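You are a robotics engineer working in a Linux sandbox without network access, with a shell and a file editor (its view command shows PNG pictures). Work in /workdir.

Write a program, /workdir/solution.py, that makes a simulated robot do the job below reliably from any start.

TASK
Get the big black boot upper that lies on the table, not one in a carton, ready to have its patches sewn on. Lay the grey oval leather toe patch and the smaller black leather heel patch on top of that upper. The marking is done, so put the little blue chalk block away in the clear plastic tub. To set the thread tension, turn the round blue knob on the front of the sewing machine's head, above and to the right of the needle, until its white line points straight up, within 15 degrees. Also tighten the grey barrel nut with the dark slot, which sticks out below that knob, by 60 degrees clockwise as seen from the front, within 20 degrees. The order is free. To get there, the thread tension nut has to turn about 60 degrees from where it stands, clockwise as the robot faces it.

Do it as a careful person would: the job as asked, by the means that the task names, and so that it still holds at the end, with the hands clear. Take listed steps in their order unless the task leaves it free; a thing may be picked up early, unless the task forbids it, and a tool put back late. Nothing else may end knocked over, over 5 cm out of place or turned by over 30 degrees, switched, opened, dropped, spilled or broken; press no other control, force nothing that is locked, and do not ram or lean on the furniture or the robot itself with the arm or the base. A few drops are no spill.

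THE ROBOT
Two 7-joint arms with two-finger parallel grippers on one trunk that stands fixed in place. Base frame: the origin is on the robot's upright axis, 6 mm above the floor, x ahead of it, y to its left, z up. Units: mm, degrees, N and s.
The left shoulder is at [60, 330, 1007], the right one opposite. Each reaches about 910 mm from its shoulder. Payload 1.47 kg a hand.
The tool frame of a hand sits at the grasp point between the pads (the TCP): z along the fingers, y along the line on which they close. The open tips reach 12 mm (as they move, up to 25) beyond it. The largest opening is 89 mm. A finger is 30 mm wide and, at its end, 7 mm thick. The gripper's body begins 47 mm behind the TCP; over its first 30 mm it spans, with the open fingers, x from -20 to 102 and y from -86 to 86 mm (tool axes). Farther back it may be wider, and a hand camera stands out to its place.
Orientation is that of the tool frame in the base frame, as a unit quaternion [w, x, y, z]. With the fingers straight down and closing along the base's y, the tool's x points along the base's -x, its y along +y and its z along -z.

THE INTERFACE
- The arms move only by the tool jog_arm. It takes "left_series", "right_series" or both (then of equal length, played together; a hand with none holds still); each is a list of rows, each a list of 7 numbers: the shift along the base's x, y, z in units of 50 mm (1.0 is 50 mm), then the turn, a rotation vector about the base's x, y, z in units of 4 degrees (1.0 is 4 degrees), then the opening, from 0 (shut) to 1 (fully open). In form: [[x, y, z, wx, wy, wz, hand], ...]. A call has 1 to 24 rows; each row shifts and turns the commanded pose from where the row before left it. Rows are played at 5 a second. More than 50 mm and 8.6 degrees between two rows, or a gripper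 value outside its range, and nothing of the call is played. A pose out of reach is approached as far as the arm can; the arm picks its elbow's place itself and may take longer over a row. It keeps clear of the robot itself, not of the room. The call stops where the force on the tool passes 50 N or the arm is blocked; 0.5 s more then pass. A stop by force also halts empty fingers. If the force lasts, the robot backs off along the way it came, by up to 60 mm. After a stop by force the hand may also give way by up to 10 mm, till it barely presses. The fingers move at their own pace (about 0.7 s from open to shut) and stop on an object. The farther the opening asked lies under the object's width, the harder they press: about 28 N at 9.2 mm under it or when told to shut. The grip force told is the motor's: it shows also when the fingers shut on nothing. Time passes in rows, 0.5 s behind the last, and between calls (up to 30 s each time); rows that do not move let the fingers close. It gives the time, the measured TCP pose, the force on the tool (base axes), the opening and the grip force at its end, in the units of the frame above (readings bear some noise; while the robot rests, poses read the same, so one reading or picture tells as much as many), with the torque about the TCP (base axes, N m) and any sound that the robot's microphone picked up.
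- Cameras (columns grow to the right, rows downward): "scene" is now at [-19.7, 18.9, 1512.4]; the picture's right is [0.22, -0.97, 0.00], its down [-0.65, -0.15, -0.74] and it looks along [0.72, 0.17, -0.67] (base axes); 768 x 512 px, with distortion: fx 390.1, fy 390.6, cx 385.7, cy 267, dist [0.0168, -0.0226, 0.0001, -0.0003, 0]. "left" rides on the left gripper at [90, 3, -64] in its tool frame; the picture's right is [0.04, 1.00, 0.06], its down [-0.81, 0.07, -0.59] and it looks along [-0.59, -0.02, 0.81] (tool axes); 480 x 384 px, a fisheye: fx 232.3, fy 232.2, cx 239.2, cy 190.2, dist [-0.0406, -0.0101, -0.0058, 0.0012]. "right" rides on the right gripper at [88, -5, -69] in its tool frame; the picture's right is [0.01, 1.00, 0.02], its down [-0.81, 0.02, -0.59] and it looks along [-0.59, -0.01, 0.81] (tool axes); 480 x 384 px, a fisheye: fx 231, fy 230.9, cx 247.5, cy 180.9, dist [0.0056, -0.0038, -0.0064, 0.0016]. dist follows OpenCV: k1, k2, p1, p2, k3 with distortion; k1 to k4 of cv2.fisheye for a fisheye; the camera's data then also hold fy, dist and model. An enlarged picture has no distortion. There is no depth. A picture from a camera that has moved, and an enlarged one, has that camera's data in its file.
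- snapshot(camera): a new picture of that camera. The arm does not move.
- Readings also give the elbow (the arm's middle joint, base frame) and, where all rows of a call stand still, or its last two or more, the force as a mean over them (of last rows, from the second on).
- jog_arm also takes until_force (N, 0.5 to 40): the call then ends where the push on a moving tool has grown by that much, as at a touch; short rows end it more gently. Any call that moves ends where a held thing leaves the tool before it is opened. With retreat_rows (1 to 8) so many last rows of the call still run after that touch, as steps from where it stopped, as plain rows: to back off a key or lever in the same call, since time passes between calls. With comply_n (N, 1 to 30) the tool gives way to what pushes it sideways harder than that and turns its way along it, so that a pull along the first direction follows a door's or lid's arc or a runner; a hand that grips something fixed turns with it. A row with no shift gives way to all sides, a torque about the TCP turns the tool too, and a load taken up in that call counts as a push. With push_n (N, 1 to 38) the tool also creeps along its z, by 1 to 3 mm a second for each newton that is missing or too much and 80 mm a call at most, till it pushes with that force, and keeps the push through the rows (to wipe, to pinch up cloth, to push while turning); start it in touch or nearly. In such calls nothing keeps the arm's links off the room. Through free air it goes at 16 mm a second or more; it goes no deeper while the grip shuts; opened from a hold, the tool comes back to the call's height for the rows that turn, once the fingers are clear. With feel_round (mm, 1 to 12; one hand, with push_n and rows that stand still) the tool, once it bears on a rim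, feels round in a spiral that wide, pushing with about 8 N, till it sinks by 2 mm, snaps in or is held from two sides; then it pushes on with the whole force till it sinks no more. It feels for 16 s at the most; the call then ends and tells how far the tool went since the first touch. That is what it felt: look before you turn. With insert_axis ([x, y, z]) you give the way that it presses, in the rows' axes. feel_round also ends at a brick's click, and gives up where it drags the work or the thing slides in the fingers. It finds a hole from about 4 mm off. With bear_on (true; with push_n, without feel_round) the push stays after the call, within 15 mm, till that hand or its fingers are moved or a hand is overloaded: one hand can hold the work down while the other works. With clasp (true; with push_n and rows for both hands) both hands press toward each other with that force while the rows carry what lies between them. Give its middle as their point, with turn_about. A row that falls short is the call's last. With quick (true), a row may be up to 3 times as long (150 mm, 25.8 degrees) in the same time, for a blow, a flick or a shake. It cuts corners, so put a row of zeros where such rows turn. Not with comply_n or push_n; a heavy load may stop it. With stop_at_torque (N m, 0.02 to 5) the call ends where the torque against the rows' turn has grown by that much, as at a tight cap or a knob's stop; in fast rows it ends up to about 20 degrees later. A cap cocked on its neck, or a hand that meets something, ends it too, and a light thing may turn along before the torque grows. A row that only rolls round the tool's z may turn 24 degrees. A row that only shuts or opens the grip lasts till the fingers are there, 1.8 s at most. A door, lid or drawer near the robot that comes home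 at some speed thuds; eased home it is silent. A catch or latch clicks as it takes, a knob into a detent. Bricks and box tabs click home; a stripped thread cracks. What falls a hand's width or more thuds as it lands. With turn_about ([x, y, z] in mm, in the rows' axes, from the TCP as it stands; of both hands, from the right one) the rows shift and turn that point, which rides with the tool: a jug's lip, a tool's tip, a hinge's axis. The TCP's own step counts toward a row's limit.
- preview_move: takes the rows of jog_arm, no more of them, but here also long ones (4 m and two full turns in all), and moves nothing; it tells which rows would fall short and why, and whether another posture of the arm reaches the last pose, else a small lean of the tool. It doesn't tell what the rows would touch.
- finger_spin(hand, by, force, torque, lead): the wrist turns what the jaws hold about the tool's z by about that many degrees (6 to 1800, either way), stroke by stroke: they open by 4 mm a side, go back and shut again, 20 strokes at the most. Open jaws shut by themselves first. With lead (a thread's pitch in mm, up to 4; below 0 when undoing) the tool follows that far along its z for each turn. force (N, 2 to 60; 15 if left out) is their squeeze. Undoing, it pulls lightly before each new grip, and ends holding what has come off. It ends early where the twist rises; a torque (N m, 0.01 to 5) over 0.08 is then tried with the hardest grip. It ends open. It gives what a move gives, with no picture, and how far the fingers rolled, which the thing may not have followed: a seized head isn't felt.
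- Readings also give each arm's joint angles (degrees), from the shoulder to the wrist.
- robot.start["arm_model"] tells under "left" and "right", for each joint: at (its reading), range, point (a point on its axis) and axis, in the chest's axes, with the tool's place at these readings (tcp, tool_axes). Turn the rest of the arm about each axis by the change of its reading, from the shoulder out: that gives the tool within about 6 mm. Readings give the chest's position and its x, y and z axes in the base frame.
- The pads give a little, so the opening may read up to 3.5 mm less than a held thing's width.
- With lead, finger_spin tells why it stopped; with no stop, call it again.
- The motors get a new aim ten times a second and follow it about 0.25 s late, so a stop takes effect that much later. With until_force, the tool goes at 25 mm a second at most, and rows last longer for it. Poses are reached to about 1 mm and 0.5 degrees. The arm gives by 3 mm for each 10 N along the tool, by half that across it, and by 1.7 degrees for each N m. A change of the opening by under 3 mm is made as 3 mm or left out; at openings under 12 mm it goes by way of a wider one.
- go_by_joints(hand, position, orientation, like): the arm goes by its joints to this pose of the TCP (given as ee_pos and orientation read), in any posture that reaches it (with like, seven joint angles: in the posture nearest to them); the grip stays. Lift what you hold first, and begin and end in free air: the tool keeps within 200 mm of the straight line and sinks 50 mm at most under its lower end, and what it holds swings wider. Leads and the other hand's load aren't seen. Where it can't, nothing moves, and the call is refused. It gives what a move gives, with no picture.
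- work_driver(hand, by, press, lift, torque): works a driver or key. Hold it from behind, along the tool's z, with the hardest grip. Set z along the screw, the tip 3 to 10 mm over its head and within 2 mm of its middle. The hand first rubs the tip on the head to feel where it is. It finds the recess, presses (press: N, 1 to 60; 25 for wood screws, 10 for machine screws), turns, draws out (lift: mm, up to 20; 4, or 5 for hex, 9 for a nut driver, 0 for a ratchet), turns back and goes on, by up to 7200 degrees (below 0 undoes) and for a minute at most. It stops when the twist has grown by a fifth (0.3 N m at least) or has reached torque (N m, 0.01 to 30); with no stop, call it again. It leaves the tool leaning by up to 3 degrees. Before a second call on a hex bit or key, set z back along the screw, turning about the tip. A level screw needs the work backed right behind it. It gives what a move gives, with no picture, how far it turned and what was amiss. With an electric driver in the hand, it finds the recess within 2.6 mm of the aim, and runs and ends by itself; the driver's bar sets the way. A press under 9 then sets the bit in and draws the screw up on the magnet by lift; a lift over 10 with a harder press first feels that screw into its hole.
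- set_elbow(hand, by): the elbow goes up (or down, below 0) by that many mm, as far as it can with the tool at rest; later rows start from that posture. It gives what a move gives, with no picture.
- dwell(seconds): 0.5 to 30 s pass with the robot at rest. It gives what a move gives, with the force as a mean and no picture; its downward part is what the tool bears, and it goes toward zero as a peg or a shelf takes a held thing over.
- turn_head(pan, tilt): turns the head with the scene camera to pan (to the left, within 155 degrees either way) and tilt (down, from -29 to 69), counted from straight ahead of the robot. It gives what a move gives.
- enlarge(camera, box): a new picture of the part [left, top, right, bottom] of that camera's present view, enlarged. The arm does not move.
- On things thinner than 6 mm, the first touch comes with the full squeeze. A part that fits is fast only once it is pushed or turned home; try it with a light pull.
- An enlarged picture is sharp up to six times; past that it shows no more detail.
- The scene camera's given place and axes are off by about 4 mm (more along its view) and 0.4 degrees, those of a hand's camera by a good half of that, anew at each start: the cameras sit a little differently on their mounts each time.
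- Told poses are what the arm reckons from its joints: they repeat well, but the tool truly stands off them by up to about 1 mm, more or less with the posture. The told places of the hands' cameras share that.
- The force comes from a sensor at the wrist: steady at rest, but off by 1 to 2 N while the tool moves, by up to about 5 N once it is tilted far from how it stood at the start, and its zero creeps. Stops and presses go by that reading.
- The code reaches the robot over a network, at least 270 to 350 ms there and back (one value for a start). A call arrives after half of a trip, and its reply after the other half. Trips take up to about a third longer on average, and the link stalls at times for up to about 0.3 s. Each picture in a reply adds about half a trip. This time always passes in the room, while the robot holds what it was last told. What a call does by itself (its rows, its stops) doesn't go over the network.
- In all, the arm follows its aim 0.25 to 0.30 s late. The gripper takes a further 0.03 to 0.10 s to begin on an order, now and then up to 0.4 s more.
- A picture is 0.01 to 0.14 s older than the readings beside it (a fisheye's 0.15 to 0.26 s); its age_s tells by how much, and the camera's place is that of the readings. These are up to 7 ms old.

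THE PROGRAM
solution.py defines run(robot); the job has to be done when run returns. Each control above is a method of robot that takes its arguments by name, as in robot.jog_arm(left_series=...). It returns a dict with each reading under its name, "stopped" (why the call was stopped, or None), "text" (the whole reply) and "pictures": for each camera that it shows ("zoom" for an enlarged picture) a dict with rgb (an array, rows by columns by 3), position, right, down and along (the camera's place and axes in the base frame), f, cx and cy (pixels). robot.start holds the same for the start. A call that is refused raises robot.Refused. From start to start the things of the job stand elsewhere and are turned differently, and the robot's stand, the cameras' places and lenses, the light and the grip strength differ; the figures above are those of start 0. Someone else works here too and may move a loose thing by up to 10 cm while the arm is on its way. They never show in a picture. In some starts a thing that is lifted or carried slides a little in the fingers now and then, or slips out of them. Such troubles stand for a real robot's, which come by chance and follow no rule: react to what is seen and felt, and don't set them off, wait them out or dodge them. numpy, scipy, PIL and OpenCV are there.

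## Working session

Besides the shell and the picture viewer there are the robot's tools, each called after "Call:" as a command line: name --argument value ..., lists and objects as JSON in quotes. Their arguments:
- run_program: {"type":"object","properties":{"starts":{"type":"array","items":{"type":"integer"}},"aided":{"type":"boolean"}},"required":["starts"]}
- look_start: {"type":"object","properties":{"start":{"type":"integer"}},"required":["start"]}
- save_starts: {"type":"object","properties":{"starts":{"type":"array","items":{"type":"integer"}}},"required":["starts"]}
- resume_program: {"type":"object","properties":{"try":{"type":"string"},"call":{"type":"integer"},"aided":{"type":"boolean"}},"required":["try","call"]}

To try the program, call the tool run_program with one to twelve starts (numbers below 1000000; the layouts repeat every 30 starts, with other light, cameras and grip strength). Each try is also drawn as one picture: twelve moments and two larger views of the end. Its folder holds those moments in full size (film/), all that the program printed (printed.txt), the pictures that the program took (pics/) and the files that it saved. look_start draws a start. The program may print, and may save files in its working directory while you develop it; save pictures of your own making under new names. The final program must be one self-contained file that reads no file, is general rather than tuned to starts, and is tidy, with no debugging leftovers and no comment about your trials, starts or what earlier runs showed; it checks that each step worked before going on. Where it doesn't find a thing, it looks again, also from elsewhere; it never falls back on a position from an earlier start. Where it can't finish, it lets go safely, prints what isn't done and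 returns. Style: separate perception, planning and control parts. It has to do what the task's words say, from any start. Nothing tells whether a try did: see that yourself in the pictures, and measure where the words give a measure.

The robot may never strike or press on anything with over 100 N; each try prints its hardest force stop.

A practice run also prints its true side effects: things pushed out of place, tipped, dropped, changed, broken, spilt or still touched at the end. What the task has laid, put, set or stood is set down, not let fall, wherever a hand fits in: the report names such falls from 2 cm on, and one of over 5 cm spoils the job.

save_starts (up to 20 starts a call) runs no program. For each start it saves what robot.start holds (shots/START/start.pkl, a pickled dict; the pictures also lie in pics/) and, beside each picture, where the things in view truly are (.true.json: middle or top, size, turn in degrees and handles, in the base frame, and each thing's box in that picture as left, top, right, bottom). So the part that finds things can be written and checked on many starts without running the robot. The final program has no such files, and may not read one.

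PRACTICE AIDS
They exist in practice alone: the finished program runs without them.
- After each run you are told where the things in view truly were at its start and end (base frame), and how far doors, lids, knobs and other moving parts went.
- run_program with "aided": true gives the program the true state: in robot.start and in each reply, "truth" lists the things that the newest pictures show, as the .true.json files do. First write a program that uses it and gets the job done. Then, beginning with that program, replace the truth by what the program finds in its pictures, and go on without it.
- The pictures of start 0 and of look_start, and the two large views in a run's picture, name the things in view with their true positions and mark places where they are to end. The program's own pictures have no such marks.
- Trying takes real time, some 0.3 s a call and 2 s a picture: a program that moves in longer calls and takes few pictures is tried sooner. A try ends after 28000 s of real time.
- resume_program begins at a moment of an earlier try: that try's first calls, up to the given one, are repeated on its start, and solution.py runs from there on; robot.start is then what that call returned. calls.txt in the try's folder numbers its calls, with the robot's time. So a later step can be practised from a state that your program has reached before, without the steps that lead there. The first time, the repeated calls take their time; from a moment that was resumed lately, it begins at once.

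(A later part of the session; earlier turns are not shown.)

```bash
cd /workdir && cat src/b_perception.py
```

```text
# =============================================================================
# Perception
# =============================================================================

class Picture:
    """A camera picture, with the camera's place given in a chosen frame.

    own_hand holds spheres (x, y, z, radius) of the hand that carries the camera.
    """

    def __init__(self, data, frame, own_hand=()):
        into_frame = frame.inverse()
        self.rgb = np.asarray(data["rgb"], np.float32)
        self.size = np.array(self.rgb.shape[1::-1])
        self.eye = into_frame.place(data["position"])
        self.axes = np.array([data["right"], data["down"], data["along"]]) @ into_frame.R.T
        self.focal = np.array([data["f"], data.get("fy", data["f"])])
        self.middle = np.array([data["cx"], data["cy"]])
        self.fisheye = data.get("model") == "fisheye"
        self.distortion = np.array(data.get("dist", np.zeros(5)), float)
        self.own_hand = own_hand

    def pixels(self, points):
        x, y, z = np.moveaxis((np.asarray(points, float) - self.eye) @ self.axes.T, -1, 0)
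        k = self.distortion
        if self.fisheye:
            radius = np.hypot(x, y) + 1e-9
            angle = np.arctan2(radius, z)
            gain = angle * np.polyval([*k[::-1], 1], angle ** 2) / radius
        else:
            z = np.maximum(z, 1e-3)
            gain = np.polyval([k[4], k[1], k[0], 1], np.minimum((x * x + y * y) / z ** 2, 2)) / z
        return np.stack([x * gain, y * gain], -1) * self.focal + self.middle

    def rays(self, pixels):
        matrix = np.array([[self.focal[0], 0, self.middle[0]], [0, self.focal[1], self.middle[1]], [0, 0, 1]])
        undistort = cv2.fisheye.undistortPoints if self.fisheye else cv2.undistortPoints
        flat = undistort(np.array(pixels, float).reshape(-1, 1, 2), matrix, self.distortion)
        return unit(at_height(flat.reshape(-1, 2), 1.0) @ self.axes)

    def box_round(self, points):
        """The part of the picture that holds the points, as a box to enlarge."""
        pixels = self.pixels(points)
        middle = (pixels.min(0) + pixels.max(0)) / 2
        half = np.clip(np.ptp(pixels, axis=0), self.size[0] / 6, self.size) / 2
        middle = np.clip(middle, half, self.size - half)
        return [int(round(edge)) for edge in (*(middle - half), *(middle + half))]

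    def colours_at(self, points):
        pixels = np.clip(self.pixels(points), -1, self.size).astype(np.float32)
        return cv2.remap(self.rgb, pixels, None, cv2.INTER_LINEAR, borderMode=cv2.BORDER_REPLICATE)

    def shows(self, points):
        """Which points lie in the picture, hidden neither by the machine nor by the hand."""
        pixels = self.pixels(points)
        shown = ((pixels >= 1) & (pixels <= self.size - 2)).all(-1)
        sight = points - self.eye + 1e-6
        for low, high in MACHINE_BOXES:
            first, second = (low - self.eye) / sight, (high - self.eye) / sight
            enters, leaves = np.minimum(first, second).max(-1), np.maximum(first, second).min(-1)
            shown &= np.maximum(enters, 0) > np.minimum(leaves, 1)
        sight = unit(sight)
        if self.fisheye:
            shown &= sight @ self.axes[2] > np.cos(np.radians(58))
        for *centre, radius in self.own_hand:
            offset = centre - self.eye
            if offset @ self.axes[2] > radius + 10:
                shown &= sight @ offset < np.sqrt(offset @ offset - (radius + 5) ** 2)
        return shown


class FlatView:
    """A picture redrawn to scale on a plane, between two corners in the plane's coordinates."""

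    def __init__(self, picture, low, high, step, origin=(0, 0, 0), axes=(X, Y)):
        self.picture, self.low, self.step = picture, np.array(low, float), step
        grid = np.meshgrid(np.arange(low[0], high[0], step), np.arange(low[1], high[1], step))
        self.grid = np.stack(grid, -1)
        self.points = origin + self.grid @ np.array(axes)
        self.rgb = picture.colours_at(self.points)

    def coordinates(self, pixels):
        return self.low + np.asarray(pixels, float) * self.step

    def sample(self, image, coordinates):
        pixels = (coordinates - self.low) / self.step
        return ndimage.map_coordinates(image, [pixels[..., 1], pixels[..., 0]], order=1, mode="nearest")

    def blurred(self, image, sigma):
        return cv2.GaussianBlur(np.float32(image), (0, 0), sigma / self.step)

    def brightness(self):
        return np.log(self.rgb.mean(-1) + 5)

    def grain(self):
        """The fine pattern, without the shading."""
        return self.blurred(self.brightness(), 0.8) - self.blurred(self.brightness(), 3.0)

    def grown(self, mask, by):
        """The mask widened by so many mm, or narrowed if that is negative."""
        if by < 0:
            return ~self.grown(~mask, -by)
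        return cv2.distanceTransform(np.uint8(~mask), cv2.DIST_L2, 5) <= by / self.step

    def opened(self, mask, radius):
        return self.grown(self.grown(mask, -radius), radius)

    def filled(self, outline):
        corners = np.int32(np.round((outline - self.low) / self.step))
        return cv2.fillPoly(np.zeros(self.grid.shape[:2], np.uint8), [corners], 1) > 0

    def open_table(self):
        """Where the table's top is in sight."""
        return self.picture.shows(self.points) & (box_distance(self.points, TABLE_BOXES) <= 0)

    def sheets(self, mask, least_area):
        """The mask's regions, the largest first."""
        found = []
        for contour in contours(mask):
            outline = self.coordinates(contour)
            m = cv2.moments(outline.astype(np.float32))
            if m["m00"] >= least_area:
                centre = np.array([m["m10"], m["m01"]]) / m["m00"]
                found.append(Sheet(outline, centre, bearing((m["mu20"] - m["mu02"], 2 * m["mu11"])) / 2, m["m00"]))
        return sorted(found, key=lambda sheet: -sheet.area)


def contours(mask):
    found = cv2.findContours(np.uint8(mask), cv2.RETR_EXTERNAL, cv2.CHAIN_APPROX_NONE)[0]
    return [contour[:, 0] for contour in found if len(contour) > 4]


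def colour_mask(rgb, colour):
    r, g, b = np.moveaxis(cv2.GaussianBlur(rgb, (0, 0), 0.7) + 4, -1, 0)
    if colour == "blue":
        return (b > 1.6 * r) & (b > 1.15 * g) & (b > 35)
    if colour == "yellow":
        return (g > 1.9 * b) & (g > 0.68 * r) & (r > 0.85 * g) & (r > 80)
    return (r > 2.2 * g) & (r > 2 * b) & (g < 1.5 * b) & (r > 60)


def blob_centres(picture, colour):
    moments = [cv2.moments(cv2.convexHull(contour)) for contour in contours(colour_mask(picture.rgb, colour))]
    least_area = (picture.focal[0] / 80) ** 2
    return np.array([(m["m10"] / m["m00"], m["m01"] / m["m00"]) for m in moments if m["m00"] > least_area])


def bench_pose(numbers):
    return Pose(np.array(numbers[:3]), turn(Z, numbers[3]))


def find_bench(picture):
    """The bench frame, from the machine's coloured parts in a picture given in the base frame."""
    blobs = {colour: blob_centres(picture, colour) for colour in ("yellow", "blue", "red")}
    if not len(blobs["yellow"]) or not len(blobs["blue"]):
        return None
    marks = [(blobs[colour], point) for colour, point in LANDMARKS.values() if len(blobs[colour])]
    label, knob = (np.array(LANDMARKS[name][1]) for name in ("warning label", "knob"))

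    def misses(numbers):
        """From each landmark to the nearest blob of its colour, in mm across the view."""
        points = bench_pose(numbers).place([point for _, point in marks])
        offsets = [min(seen - pixel, key=np.linalg.norm) for (seen, _), pixel in zip(marks, picture.pixels(points))]
        return offsets / picture.focal * np.linalg.norm(points - picture.eye, axis=1)[:, None]

    guesses = []
    for to_label, to_knob in itertools.product(picture.rays(blobs["yellow"]), picture.rays(blobs["blue"])):
        if max(to_label[2], to_knob[2]) < -0.05:
            knobs = np.arange(400, 1500, 4)[:, None] * to_knob
            spans = to_label * (knobs[:, 2:] + label[2] - knob[2]) / to_label[2] - knobs
            best = np.abs(np.linalg.norm(spans, axis=1) - np.linalg.norm(label - knob)).argmin()
            yaw = bearing(spans[best]) - bearing(label - knob)
            guesses.append([*(picture.eye + knobs[best] - turn(Z, yaw) @ knob), yaw])
    guesses.sort(key=lambda guess: np.minimum(np.linalg.norm(misses(guess), axis=1), 60).sum())
    for guess in guesses[:5]:
        fit = optimize.least_squares(lambda numbers: misses(numbers).ravel(), guess, loss="cauchy", f_scale=5)
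        if (np.linalg.norm(misses(fit.x), axis=1) < 6).sum() >= 4:
            return bench_pose(fit.x)
    return None


def front_view(picture, middle, half_width, step):
    """The machine's front round a point; coordinates run up and to the right, so bearings run clockwise."""
    return FlatView(picture, (-half_width,) * 2, (half_width,) * 2, step, middle, (Z, -Y))


def read_knob(picture, face):
    """The knob near an expected place; its mark is the one streak in it that is not blue."""
    view, body_view = (front_view(picture, face + depth * X, 45, 0.2) for depth in (0, KNOB_DEPTH / 2))
    knobs, bodies = (each.sheets(colour_mask(each.rgb, "blue"), 2 * KNOB_RADIUS ** 2) for each in (view, body_view))
    if not knobs or not bodies:
        return None
    whole_knob = view.grown(view.grown(view.filled(knobs[0].outline), 6), -6)
    lines = [line for line in view.sheets(view.opened(whole_knob & ~colour_mask(view.rgb, "blue"), 0.4), 8)
             if 4 < np.linalg.norm(line.outline - line.centre, axis=1).max() < 9]
    if not lines:
        return None
    middle, line = bodies[0].centre, lines[0]
    outward = bearing(line.centre - middle)
    return Dial(face + middle[0] * Z - middle[1] * Y, outward + wrapped(line.heading - outward, 180), 360.0)


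def read_nut(picture, face):
    """The nut near an expected place; its mark is a short dark slot amid the plain, even face."""
    view = front_view(picture, face, 22, 0.2)
    grey = view.blurred(view.brightness(), 0.15)
    offsets = view.grid[:71, :71] - view.grid[35, 35]

    def mean_over(part, image=grey):
        return cv2.filter2D(image, -1, np.float32(part / part.sum()))

    ring = np.abs(np.linalg.norm(offsets, axis=-1) - 0.9 * SLOT_LENGTH) < 0.8
    unevenness = np.sqrt(np.abs(mean_over(ring, np.hypot(*np.gradient(view.blurred(grey, 0.3), view.step)) ** 2)))
    weight = (np.linalg.norm(view.grid, axis=-1) < 15) / (1 + (unevenness / 0.095) ** 4)
    best_contrast, best = 0.13, None
    for angle in range(0, 180, 3):
        along, across = np.moveaxis(offsets @ turn(Z, angle)[:2, :2], -1, 0)
        contrasts = []
        for half in (np.abs(along - SLOT_LENGTH * side / 4) < SLOT_LENGTH / 4 for side in (-1, 1)):
            slot = mean_over(half & (np.abs(across) < SLOT_WIDTH / 2))
            contrasts += [mean_over(half & (np.abs(across - side * SLOT_WIDTH) < SLOT_WIDTH / 2)) - slot
                          for side in (-1, 1)]
        contrast = np.prod(np.maximum(contrasts, 0), axis=0) ** 0.25 * weight
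        if contrast.max() > best_contrast:
            up, right = view.grid.reshape(-1, 2)[contrast.argmax()]
            best_contrast, best = contrast.max(), Dial(face + up * Z - right * Y, float(angle), 180.0)
    DEBUG["slot"] = round(float(best_contrast), 2)
    return best


def reconcile(dials, tool_axes):
    """One reading from two that were taken at different rolls of a hand, or None if they disagree.

    The camera's own error turns with the hand, which tells it from the dial's place.
    """
    first, second = dials
    equations = np.vstack([np.hstack([np.eye(2), axes[1:, :2]]) for axes in tool_axes])
    y, z, *camera_error = np.linalg.solve(equations, np.concatenate([dial.face[1:] for dial in dials]))
    difference = wrapped(second.angle - first.angle, first.period)
    DEBUG["cam"] = np.round(camera_error, 1)
    if abs(difference) > 15 or np.linalg.norm(camera_error) > 12:
        return None
    return Dial(np.array([first.face[0], y, z]), first.angle + difference / 2, first.period)


def table_white(rgb, table):
    grey = rgb.mean(-1)
    return np.median(rgb[table & (grey >= np.percentile(grey[table], 70))], axis=0)


def leather_mask(view, table):
    """What is dark and colourless, measured against the white table."""
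    rgb = view.blurred(view.rgb, 1.0)
    shade = rgb / table_white(rgb, table)
    return (shade.mean(-1) < 0.6) & (np.ptp(shade, axis=-1) < 0.3 * shade.max(-1) + 0.02)


def find_upper(picture):
    """The part of the boot upper that lies over the table."""
    view = FlatView(picture, (-170, -400), (370, 640), 2.0)
    table = view.open_table()
    if not table.any():
        return None
    leather = ndimage.binary_fill_holes(leather_mask(view, table) & table)
    bulk = view.opened(leather | (view.grid[..., 0] < TABLE_BOXES[0, 0, 0] + 5), 44)
    uppers = view.sheets(leather & view.grown(bulk, 3), 30000)
    return uppers[0] if uppers else None


def find_loose_leather(picture, upper, tub):
    """Patches, or parts of patches, beside the upper. The tub, whose wall mirrors dark things, is left out."""
    view = FlatView(picture, (-330, picture.eye[1] - 370), (200, picture.eye[1] + 370), 1.2)
    table = view.open_table()
    if not table.any():
        return []
    loose = leather_mask(view, table) & table & ~view.grown(view.filled(upper.outline), 4)
    if tub:
        loose &= ~view.filled(tub_outline(picture.eye, tub.centre, tub.scale)[0])
    return [sheet for sheet in view.sheets(view.opened(loose, 8), 800) if sheet.area < 2 * PATCH_AREA[1]]


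def share_in_place(picture, patch):
    """How much of a patch's known place, as far as it is in sight, is covered by leather."""
    view = FlatView(picture, patch.centre - 110, patch.centre + 110, 1.0)
    table = view.open_table()
    place = table & view.filled(patch.outline)
    return float(leather_mask(view, table)[place].mean()) if place.any() else 0.0


def find_covered(earlier, later, upper):
    """The parts of the upper whose shade or grain has changed between two pictures."""
    before, after = (FlatView(picture, upper.centre - 200, upper.centre + 200, 0.8, SEAT_HEIGHT * Z)
                     for picture in (earlier, later))
    leather = after.grown(after.filled(upper.outline), -15)
    shade = after.blurred(after.brightness() - before.brightness(), 3)
    shade -= np.median(shade[leather])
    old_grain, new_grain = (view.blurred(np.abs(view.grain()), 4) + 0.004 for view in (before, after))
    changed = (np.abs(shade) > 0.08) | (new_grain < 0.6 * old_grain)
    return after.sheets(after.opened(after.grown(changed & leather, 2), 12), 1200)


def find_height(pictures, spot):
    """The height of the surface at a spot: there its grain agrees in two pictures from different places."""
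    def agreement(height):
        first, second = (FlatView(picture, spot - 20, spot + 20, 0.5, height * Z).grain() for picture in pictures)
        return (first * second).sum() / (np.linalg.norm(first) * np.linalg.norm(second) + 1e-9)

    best = max(np.arange(0.0, 2 * SEAT_HEIGHT), key=agreement)
    DEBUG["height"] = agreement(best)
    return best if agreement(best) > 0.35 else None


def shadow(eye, points):
    """Where points appear on the table's plane when they are seen from the eye."""
    return eye[:2] + (points[..., :2] - eye[:2]) * eye[2] / (eye[2] - points[..., 2:])


def find_chalk(picture, near=None):
    """The chalk: the blue region whose outline fits a block that stands or lies on the table."""
    view = (FlatView(picture, (-170, -120), (420, 680), 1.5) if near is None
            else FlatView(picture, near - 70, near + 70, 0.4))
    directions = compass(36)

    def block(numbers, size):
        x, y, heading, scale = numbers
        return Chalk(Pose(np.array([x, y, size[2] * scale / 2]), turn(Z, heading)), size * scale)

    def misfit(numbers, size, extents):
        corners = block(numbers, size).corner_centres()
        lift = picture.eye[2] / (picture.eye[2] - corners[:, 2:])
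        slant = (corners[:, :2] - picture.eye[:2]) @ directions.T * lift / picture.eye[2]
        model = shadow(picture.eye, corners) @ directions.T + CHALK_EDGE_RADIUS * lift * np.hypot(1, slant)
        return np.append(model.max(0) - extents, 30 * (numbers[3] - 1))

    best_error, best = 2.5, None
    for blob in view.sheets(colour_mask(view.rgb, "blue") & picture.shows(view.points), 250)[:6]:
        extents = (blob.outline @ directions.T).max(0) + view.step / 2
        for size, heading in itertools.product((CHALK_STANDING, CHALK_LYING), (10, 55, 100, 145)):
            fit = optimize.least_squares(misfit, [*blob.centre, heading, 1], args=(size, extents),
                                         x_scale=(1, 1, 4, 0.05), max_nfev=25)
            chalk, error = block(fit.x, size), np.sqrt(np.mean(fit.fun ** 2))
            on_table = box_distance(at_height(fit.x[:2]), TABLE_BOXES) < 5
            if error < best_error and 0.8 < fit.x[3] < 1.2 and on_table:
                best_error, best = error, chalk
    return best


def tub_outline(eye, centres, scale):
    """Points on the outline of a tub at each centre, on the table's plane, and their outward normals."""
    normals = compass(48)
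    lift = eye[2] / (eye[2] - TUB_HEIGHT * scale)
    foot = centres[..., None, :] + TUB_FOOT_RADIUS * scale * normals
    rim = eye[:2] + (centres[..., None, :] + TUB_RIM_RADIUS * scale * normals - eye[:2]) * lift
    return np.where(((rim - foot) * normals).sum(-1, keepdims=True) > 0, rim, foot), normals


def find_tub(picture, near=None):
    """The clear tub. All round its outline it dims the white table and veils what is dark; its floor stays light."""
    low, high = ((-140, 130), (345, 610)) if near is None else (near - 30, near + 30)
    corners = tub_outline(picture.eye, np.array([low, high], float), 1.1)[0].reshape(-1, 2)
    view = FlatView(picture, corners.min(0), corners.max(0), np.ptp(corners, axis=0).max() / 500)
    table = view.open_table()
    if not table.any():
        return None
    tone = np.log((view.rgb + 5) / (table_white(view.rgb, table) + 5))
    shown = np.float32(view.grown(picture.shows(view.points), -3))
    dark = view.blurred(tone[..., 2] < -0.7, 3) * shown

    def score(tones, centres, scale, gap):
        points, normals = tub_outline(picture.eye, centres, scale)
        (red_in, blue_in), (red_out, blue_out) = ([view.sample(tones[..., channel], points + side * normals)
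                                                   for channel in (0, 2)] for side in (-gap, gap))
        dimming = (red_out - red_in) * (red_in > -1.0)
        veiling = (blue_in - blue_out) * (blue_in < -0.35)
        on_white = view.sample(tones[..., 2], points + (gap + 4) * normals) > -0.4
        weights = view.sample(shown, points)
        edge = (np.tanh(np.where(on_white, dimming, veiling) / 0.05) * weights).sum(-1)
        floor = view.sample(dark, centres[..., None, :] + 0.7 * TUB_FOOT_RADIUS * normals).mean(-1)
        return edge / np.maximum(weights.sum(-1), 30) - np.maximum(floor - 0.3, 0)

    grid = np.stack(np.meshgrid(*(np.arange(a, b, 3.0) for a, b in zip(low, high))), -1).reshape(-1, 2)
    numbers = np.append(grid[score(view.blurred(tone, 2), grid, 1.0, 5).argmax()], 100.0)
    for gap in (3.0, 1.5):
        tones = view.blurred(tone, gap * 0.7)
        numbers = optimize.minimize(
            lambda n: -score(tones, n[:2], n[2] / 100, gap / 2), numbers, method="Nelder-Mead",
            options={"initial_simplex": numbers + gap * np.vstack([np.zeros(3), np.eye(3)]), "xatol": 0.05}).x
    tub = Tub(numbers[:2], numbers[2] / 100)
    DEBUG["tub"] = round(float(score(view.blurred(tone, 1.2), tub.centre, tub.scale, 3)), 2)
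    return tub if score(view.blurred(tone, 1.2), tub.centre, tub.scale, 3) > 0.8 and 0.88 < tub.scale < 1.12 else None


DEBUG = {}
```

```bash
cd /workdir && cat src/c_planning.py
```

```text
# =============================================================================
# Planning
# =============================================================================

JOINT_MARGINS = np.array([(8, 8, 8, 35, 8, 6, 6),       # the elbow is to be neither straight
                          (5, 5, 5, 17, 5, 5, 5)])      # nor folded up
JOINT_WEIGHT = np.array([1, 1, 0.8, 0.8, 0.5, 0.5, 0.2])
FOLDED_ARM = (-25, 0, 72, 0, 133, -90)              # all joints but the shoulder's swing
RESTING_ARM = (30, 0, 65, 0, 110, -60)
TRAVEL_GAP = 35.0
LONGEST_STROKE = 80.0
PINCH_OPENING = 58.0
FOLD_OPENING = 13.0         # holds a folded patch by its own spring, without creasing it
HOVER_HEIGHT = 135.0        # of the TCP over the table, for looking and for passing over things
CARRY_HEIGHT = 70.0         # of the TCP over the bare table
RELEASE_GAP = 7.0           # how much wider the fingers open inside the tub
# On the grained band beside the upper's buckles: along and across the upper from its middle.
PATCH_SEATS = ((-26.0, 13.0), (-60.0, 2.0), (-124.0, -8.0), (-140.0, -10.0))


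class Arm:
    """The kinematics of one arm in the base frame. Postures come as rows of seven angles."""

    def __init__(self, readings, hand):
        model = readings["arm_model"][hand]
        chest = Pose(np.array(readings["chest position"]), np.array(readings["chest axes"]).T)
        self.known_posture = np.array(model["at"])
        self.low, self.high = np.array(model["range"]).T + JOINT_MARGINS * [[1], [-1]]
        self.points = chest.place(model["point"])
        self.axes = unit(np.array(model["axis"]) @ chest.R.T)
        self.tool = chest @ Pose(np.array(model["tcp"]), np.array(model["tool_axes"]).T)
        self.shoulder = self.points[0]

    def forward(self, postures):
        """The tool's places and axes, and each joint's place and axis."""
        changes = np.radians(np.atleast_2d(postures) - self.known_posture)
        rotation, shift, points, axes = np.tile(np.eye(3), (len(changes), 1, 1)), 0, [], []
        for change, point, axis in zip(changes.T, self.points, self.axes):
            points.append(rotation @ point + shift)
            axes.append(rotation @ axis)
            rotation = rotation @ Rotation.from_rotvec(np.outer(change, axis)).as_matrix()
            shift = points[-1] - rotation @ point
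        return rotation @ self.tool.p + shift, rotation @ self.tool.R, np.stack(points, 1), np.stack(axes, 1)

    def pose_at(self, posture):
        places, rotations, _, _ = self.forward(posture)
        return Pose(places[0], rotations[0])

    def swing_for(self, heading):
        """The shoulder's angle that points the arm this way."""
        return wrapped(heading * np.sign(self.axes[0, 2]))

    def margins(self, postures):
        return np.minimum(postures - self.low, self.high - postures)

    def settle(self, pose, postures, rounds, free=(1,) * 7):
        """Lead each posture to the pose by the least motion; also tells which arrive."""
        for _ in range(rounds):
            places, rotations, points, axes = self.forward(postures)
            twist = Rotation.from_matrix(pose.R @ rotations.transpose(0, 2, 1)).as_rotvec()
            error = np.hstack([(pose.p - places) / 300, twist])
            arrived = np.abs(error).max(1) < 2e-3
            if arrived.all():
                break
            effect = np.concatenate([np.cross(axes, places[:, None] - points) / 300, axes], 2)
            effect *= np.array(free)[:, None]
            damped = effect.transpose(0, 2, 1) @ effect + 1e-3 * np.eye(6)
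            change = np.degrees(effect @ np.linalg.solve(damped, error[..., None]))[..., 0]
            postures = postures + change / np.maximum(np.abs(change).max(1, keepdims=True) / 25, 1)
        return postures, arrived

    def postures_for(self, pose):
        """Postures that reach the pose, with the elbow and the wrist on various sides."""
        swing = self.swing_for(bearing(pose.advanced(-250).p - self.shoulder))
        seeds = np.array([(swing - elbow, 10, elbow, 110, *wrist, 0) for elbow in (0, -25, 25, -50, 50)
                          for wrist in ((0, 60), (0, -40), (100, 60), (-100, 60))], float)
        postures, arrived = self.settle(pose, seeds, 40, free=(1, 1, 0, 1, 1, 1, 1))
        return wrapped(postures[arrived])


@dataclass(frozen=True)
class Plan:
    """A hand, the posture in which it begins, and the poses that it then can pass in turn."""
    hand: str
    posture: np.ndarray
    poses: list
    opening: float


def pointing_down(heading, lean=0.0):
    """Tool axes with the camera toward the heading and the finger tips leaning toward it."""
    return turn(Z, heading) @ turn(Y, -lean) @ np.diag([1.0, -1.0, -1.0])


def tips_at(point, axes, opening):
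    """The pose of the tool that has the middle between its finger tips at a point."""
    return Pose(np.asarray(point, float), axes).advanced(-tip_reach(opening))


def poses_along(poses, step=40.0, degrees=12.0):
    yield poses[0]
    for start, end in zip(poses, poses[1:]):
        shift, twist = start.step_to(end)
        count = int(max(np.linalg.norm(shift) / step, np.linalg.norm(twist) / degrees)) + 1
        for share in np.arange(1, count + 1) / count:
            yield Pose(start.p + share * shift, Rotation.from_rotvec(share * twist, degrees=True).as_matrix() @ start.R)


def hover_over(pose, height=HOVER_HEIGHT):
    """The pose drawn back along the fingers to a height."""
    return pose.advanced((height - pose.p[2]) / pose.R[2, 2])


def drawn_back(pose):
    """The pose drawn back along the fingers till they are clear of the work."""
    if pose.R[2, 2] < -0.3:
        return hover_over(pose, max(HOVER_HEIGHT, pose.p[2]))
    at_control = box_distance(pose.p, CONTROL_BOXES) < 45
    return pose.advanced(-35 if at_control else 0)


def connect(start, goal, random_posture, is_free):
    """A chain of postures from start to goal, found by growing a random tree from each of them."""
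    trees = ([[start]], [[goal]])

    def nearest(tree, posture):
        return tree[np.linalg.norm([chain[-1] - posture for chain in tree] * JOINT_WEIGHT, axis=1).argmin()]

    for side in (0, 1) * 1000:
        aim = random_posture()
        chain = nearest(trees[side], aim)
        step = aim - chain[-1]
        posture = chain[-1] + step / max(np.linalg.norm(step * JOINT_WEIGHT) / 30, 1)
        if is_free(chain[-1], posture):
            trees[side].append([*chain, posture])
            other = nearest(trees[1 - side], posture)
            if is_free(posture, other[-1]):
                return [*chain, posture, *other[::-1]][::-1 if side else 1]
    raise Trouble("there is no free way for the arm")


def shortened(way, is_free):
    """The chain of postures without those that can be skipped."""
    if len(way) <= 2:
        return way
    farthest = next((index for index in range(len(way) - 1, 1, -1) if is_free(way[0], way[index])), 1)
    return [way[0], *shortened(way[farthest:], is_free)]


def nearest_patch(sheets, place):
    """The sheet nearest to a place; scraps come after whole patches."""
    return min(sheets, key=lambda sheet: (sheet.area < PATCH_AREA[0] / 2, np.linalg.norm(sheet.centre - place)))


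def seats_in_order(upper, taken):
    """The seats on the upper; those that are clear of the taken places come first."""
    seats = [upper.centre + turn(Z, upper.heading)[:2, :2] @ seat for seat in PATCH_SEATS]
    return sorted(seats, key=lambda seat: -min([78, *(np.linalg.norm(seat - place) for place in taken)]))


def stepped_back(pose):
    """The pose from which the hand's camera sees what the fingers hide at the given one."""
    return pose.shifted(at_height(-80 * unit(pose.R[:2, 0]), 30))


class Planner:
    """Chooses grips, postures and ways that the arms can reach and that keep clear of the room."""

    def __init__(self, readings):
        self.arms = {hand: Arm(readings, hand) for hand in HANDS}
        self.bench = self.upper = self.tub = None
        self.random = np.random.default_rng(0)
        self.last_plan, self.failed_plans = None, []

    def note_failure(self):
        """Makes postures like that of the last plan dearer, so that a step is tried in other ways, too."""
        if self.last_plan:
            self.failed_plans.append(self.last_plan)

    def shoulder(self, hand):
        return self.bench.inverse().place(self.arms[hand].shoulder)

    def resting_posture(self, hand, work_heading):
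        """Beside the robot, out of the head camera's sight of the work."""
        heading = np.clip(work_heading + (105 if hand == "left" else -90), -165, 165)
        return np.array([self.arms[hand].swing_for(heading), *RESTING_ARM])

    def way_aside(self, hand, present, work_heading):
        """Postures that lead to rest while the room is still unknown: high up and close to the shoulder."""
        arm, rest = self.arms[hand], self.resting_posture(hand, work_heading)
        swing = arm.swing_for(bearing(arm.pose_at(present).p - arm.shoulder))
        return [np.array([swing, *FOLDED_ARM]), np.array([rest[0], *FOLDED_ARM]), rest]

    # --- clearance

    def hand_clearance(self, poses, opening):
        """The least gap between the hand and the machine or the tub, on a way through the poses."""
        spheres = hand_spheres(opening)
        points = np.array([pose.place(spheres[:, :3]) for pose in poses_along(poses, 15, 8)])
        gaps = box_distance(points, MACHINE_BOXES)
        if self.tub:
            gaps = np.minimum(gaps, self.tub.wall_distance(points))
        return (gaps - spheres[:, 3]).min()

    def link_clearance(self, hand, postures):
        """For each posture, the least gap between the arm's links and the room or the robot's body."""
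        joints = self.arms[hand].forward(postures)[2]
        points = np.linspace(joints[:, 3], joints[:, 4], 6, axis=1)
        room = box_distance(self.bench.inverse().place(points), np.vstack([MACHINE_BOXES, TABLE_BOXES + 60 * Z]))
        return np.minimum(room, box_distance(points, BODY_BOXES)).min(1) - 70

    def travel_clearance(self, hand, postures):
        """For each posture, the least gap to anything, the loose things on the table included."""
        places, rotations, _, _ = self.arms[hand].forward(postures)
        spheres = np.array([(0, -40, -10, 40), (0, 40, -10, 40), (0, -50, -65, 42), (0, 50, -65, 42),
                            (0, 0, -130, 58), (0, 0, -210, 58), (85, 0, -82, 32)], float)
        points = places[:, None] + spheres[:, :3] @ rotations.transpose(0, 2, 1)
        boxes = np.vstack([MACHINE_BOXES, CONTROL_BOXES, TABLE_BOXES + 90 * Z])
        gaps = np.minimum(box_distance(self.bench.inverse().place(points), boxes), box_distance(points, BODY_BOXES))
        gaps = np.minimum(gaps, np.linalg.norm((points - self.arms[hand].shoulder)[..., :2], axis=-1) - 90)
        return np.minimum((gaps - spheres[:, 3]).min(1), self.link_clearance(hand, postures))

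    # --- postures and routes

    def best_posture(self, hand, poses, present):
        """The cost and the posture from which the arm passes all poses most easily, or None."""
        arm = self.arms[hand]
        way = [self.bench @ pose for pose in poses_along(poses)]
        nearby, arrived = arm.settle(way[0], present[None], 12)
        arrived &= np.abs(nearby - present).max() < 45
        first = postures = np.vstack([nearby[arrived], arm.postures_for(way[0])])
        strain = np.zeros(len(first))
        for pose in way:
            if not len(postures):
                return None
            moved, arrived = arm.settle(pose, postures, 8)
            margins = arm.margins(moved)
            good = arrived & (margins.min(1) > 0) & (np.abs(moved - postures).max(1) < 40)
            good &= self.link_clearance(hand, moved) > 10
            wrist_locked = 10 / (np.abs(moved[:, 5]) + 10)
            strain = np.maximum(strain, (10 / (np.abs(margins) + 10)).sum(1) + wrist_locked)
            first, postures, strain = first[good], moved[good], strain[good]
        if not len(first):
            return None
        costs = strain + np.abs(first[:, 2]) / 250 + np.minimum(np.abs(first - present).max(1), 60) / 200
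        for plan in self.failed_plans:
            costs += 0.4 * (plan.hand == hand) * (np.abs(first - plan.posture).max(1) < 15)
        return costs.min(), first[costs.argmin()]

    def choose(self, options, postures):
        """The cheapest Plan among options (penalty, hand, poses, opening, least gap of the hand)."""
        best_cost, best = np.inf, None
        for penalty, hand, poses, opening, gap in sorted(options, key=lambda option: option[0]):
            if penalty + 0.7 > best_cost:
                break
            found = self.hand_clearance(poses, opening) >= gap and self.best_posture(hand, poses, postures[hand])
            if found and penalty + found[0] < best_cost:
                best_cost, best = penalty + found[0], Plan(hand, found[1], poses, opening)
        if best is None:
            raise Trouble("no arm can reach it safely")
        self.last_plan = best
        return best

    def route(self, hand, start, goal):
        """Postures, the goal last, between which the joints may simply move together."""
        arm, ends = self.arms[hand], np.array([start, goal])
        gaps_at_ends = self.travel_clearance(hand, ends) - 3

        def is_free(a, b):
            steps = np.linspace(a, b, int(np.abs(b - a).max() / 3) + 2)
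            needed = (gaps_at_ends + np.abs(steps[:, None] - ends).max(2) / 2).min(1)
            return (self.travel_clearance(hand, steps) >= np.minimum(needed, TRAVEL_GAP)).all()

        low = np.maximum(ends.min(0) - (40, 50, 20, 30, 30, 30, 20), arm.low)
        high = np.minimum(ends.max(0) + (40, 15, 20, 50, 30, 30, 20), arm.high)
        if is_free(start, goal):
            return [goal]
        return shortened(connect(start, goal, lambda: self.random.uniform(low, high), is_free), is_free)[1:]

    def legs(self, hand, start, goal):
        """Cut a joint motion into legs along which the tool runs nearly straight."""
        places = self.arms[hand].forward(np.linspace(start, goal, 9))[0]
        bulge = np.linalg.norm(places - np.linspace(places[0], places[-1], 9), axis=1).max()
        if bulge < 130 and places[:, 2].min() > places[[0, -1], 2].min() - 30:
            return [goal]
        return self.legs(hand, start, (start + goal) / 2) + self.legs(hand, (start + goal) / 2, goal)

    # --- the knob and the nut

    def plan_turning(self, face, opening, postures):
        """Its first pose has the finger tips on the dial's axis, off its face, in the middle of a stroke.

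        The fingers may lean along their pads, which still lie flat on the dial then.
        """
        options, half = [], LONGEST_STROKE / 2
        for hand, roll, lean, stand_off in itertools.product(HANDS, range(-135, 181, 45), (0, 15, 28), (55, 35)):
            axes = turn(X, roll) @ pointing_down(0, 90 + lean)
            away, there = (tips_at(face + depth * X, axes, opening) for depth in (-stand_off, 15))
            poses = [away, away.swung(face, X, -half), there.swung(face, X, -half),
                     there.swung(face, X, half), away.swung(face, X, half)]
            options.append((abs(roll) / 300 + lean / 50 + (55 - stand_off) / 50, hand, poses, opening, -np.inf))
        return self.choose(options, postures)

    # --- the patches

    def ways_onto_seat(self, seat):
        """Penalties and poses with the finger tips on a seat, closing across the upper."""
        for askew, side, lean in itertools.product((0, -20, 20, -40, 40), (0, 180), (10, 20, 30, 40)):
            axes = pointing_down(self.upper.heading + askew + side, -lean if side else lean)
            yield abs(askew) / 100 + lean / 40, tips_at(at_height(seat, SEAT_HEIGHT), axes, FOLD_OPENING)

    def plan_patch(self, patch, seats, postures):
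        """The first of the seats to which a hand can bring the patch, and the plan for that."""
        for seat in seats:
            with suppress(Trouble):
                return seat, self.plan_transfer(patch, seat, postures)
        raise Trouble("no arm can bring it to the upper safely")

    def plan_transfer(self, patch, seat, postures):
        """Its poses: over the patch, on it, lifted, on the way, beside the seat, over it, and down on it."""
        options = []
        for askew, side in itertools.product((0, -12, 12, -24, 24, -45, 45, 90), (0, 180)):
            pinch = tips_at(at_height(patch.centre), pointing_down(patch.heading + 90 + askew + side), PINCH_OPENING)
            hover, lifted = hover_over(pinch), hover_over(pinch, CARRY_HEIGHT)
            if self.hand_clearance([hover, pinch], PINCH_OPENING) < 6:
                continue
            for hand, (penalty, down) in itertools.product(HANDS, self.ways_onto_seat(seat)):
                over = Pose(at_height(down.p[:2], HOVER_HEIGHT), down.R)
                beside = over.shifted((-25, -30, 0))
                on_the_way = np.array([min(pinch.p[0], beside.p[0]), beside.p[1] - 80, HOVER_HEIGHT - 15])
                penalty += abs(askew) / 60 + np.linalg.norm(pinch.step_to(down)[1]) / 150
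                crowded = np.linalg.norm((on_the_way - self.shoulder(hand))[:2]) < 450
                poses = [hover, pinch, lifted, Pose(on_the_way, pinch.R if crowded else down.R), beside, over, down]
                options.append((penalty, hand, poses, PINCH_OPENING, 6))
        return self.choose(options, postures)

    # --- the chalk

    def plan_overview(self, spot, postures):
        """Its pose lets a hand's camera look down on the table round a spot."""
        return self.choose([(abs(heading) / 100, hand, [Pose(at_height(spot - (160, 0), 330), pointing_down(heading, 38))],
                             FULL_OPENING, 40) for hand in HANDS for heading in (0, -30, 30)], postures)

    def way_into_tub(self, axes, held, width):
        """Poses from over the rim to as deep as the hand fits, and how high the chalk then is over the floor."""
        corners = np.c_[held.corner_centres(), np.full(8, CHALK_EDGE_RADIUS)]
        spheres = np.vstack([hand_spheres(width + RELEASE_GAP), corners])
        points, radii = spheres[:, :3] @ axes.T, spheres[:, 3]
        on_floor = at_height(self.tub.centre - (axes @ held.pose.p)[:2], -(points[:, 2] - radii).min())
        sideways = np.outer(np.arange(-20, 21, 2), np.cross(Z, axes[:, 1]))
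        way = []
        for height in np.arange(self.tub.height - 5, -2, -2):
            places = on_floor + height * Z + sideways
            gaps = (self.tub.wall_distance(places[:, None] + points) - radii).min(1)
            if way and gaps.max() < 2:
                break
            way.append(Pose(places[gaps.argmax()], axes))
        return [way[0].shifted(22 * Z), way[0], way[len(way) // 2], way[-1]], way[-1].p[2] - on_floor[2]

    def ways_into_tub(self, hand, held, width):
        """Penalties and ways into the tub, leaning no more than the arm's reach calls for."""
        outward = bearing(self.tub.centre - self.shoulder(hand)[:2])
        ways = []
        for lean in range(0, 61, 5):
            poses, fall = self.way_into_tub(pointing_down(outward, lean), held, width)
            if all(self.within_reach(hand, pose) for pose in poses):
                ways.append((fall / 30 + lean / 100, poses))
            if len(ways) == 2:
                break
        return ways

    def within_reach(self, hand, pose):
        arm = self.arms[hand]
        return (arm.margins(arm.postures_for(self.bench @ pose))[:, 3] > 5).any()

    def chalk_grips(self, chalk):
        """Penalties, poses and widths of grips that leave half of the chalk standing out of the fingers."""
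        heading = bearing(chalk.pose.R[:, 0])
        for quarter, askew, lean in itertools.product(range(4), (0, -15, 15), range(-30, 51, 10)):
            width = chalk.size[1 - quarter % 2]
            height = max(chalk.pose.p[2], 4 + FINGER_WIDTH / 2 * abs(np.sin(np.radians(lean))))
            tips = Pose(at_height(chalk.pose.p[:2], height), pointing_down(heading + 90 * quarter + askew, lean))
            yield abs(lean) / 40 + abs(askew) / 20 + width / 30, tips.advanced(-tip_reach(width)), width

    def plan_chalk_grip(self, chalk, postures):
        """Its poses: over the chalk, and round it. Only a hand that reaches the tub takes it."""
        hand = min(HANDS, key=lambda hand: np.linalg.norm(self.tub.centre - self.shoulder(hand)[:2]))
        return self.choose([(penalty, hand, [hover_over(grip), grip], width + 24, 7)
                            for penalty, grip, width in self.chalk_grips(chalk)], postures)

    def plan_chalk_release(self, hand, pose, held, width, posture):
        """Poses from the hand's present one to over the tub, and the way into it."""
        arm = self.arms[hand]
        for _, way in self.ways_into_tub(hand, held, width):
            shift, twist = pose.step_to(way[0])
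            halfway = Pose(pose.p + shift / 2, Rotation.from_rotvec(twist / 2, degrees=True).as_matrix() @ pose.R)
            for carry in ([way[0]], [halfway.rolled(180), way[0]]):
                postures, passes = posture[None], True
                for step in poses_along([pose, *carry, *way[1:]]):
                    postures, arrived = arm.settle(self.bench @ step, postures, 8)
                    passes &= arrived[0] and arm.margins(postures).min() > -4
                if passes:
                    return carry, way
        raise Trouble("the tub is out of reach")
```

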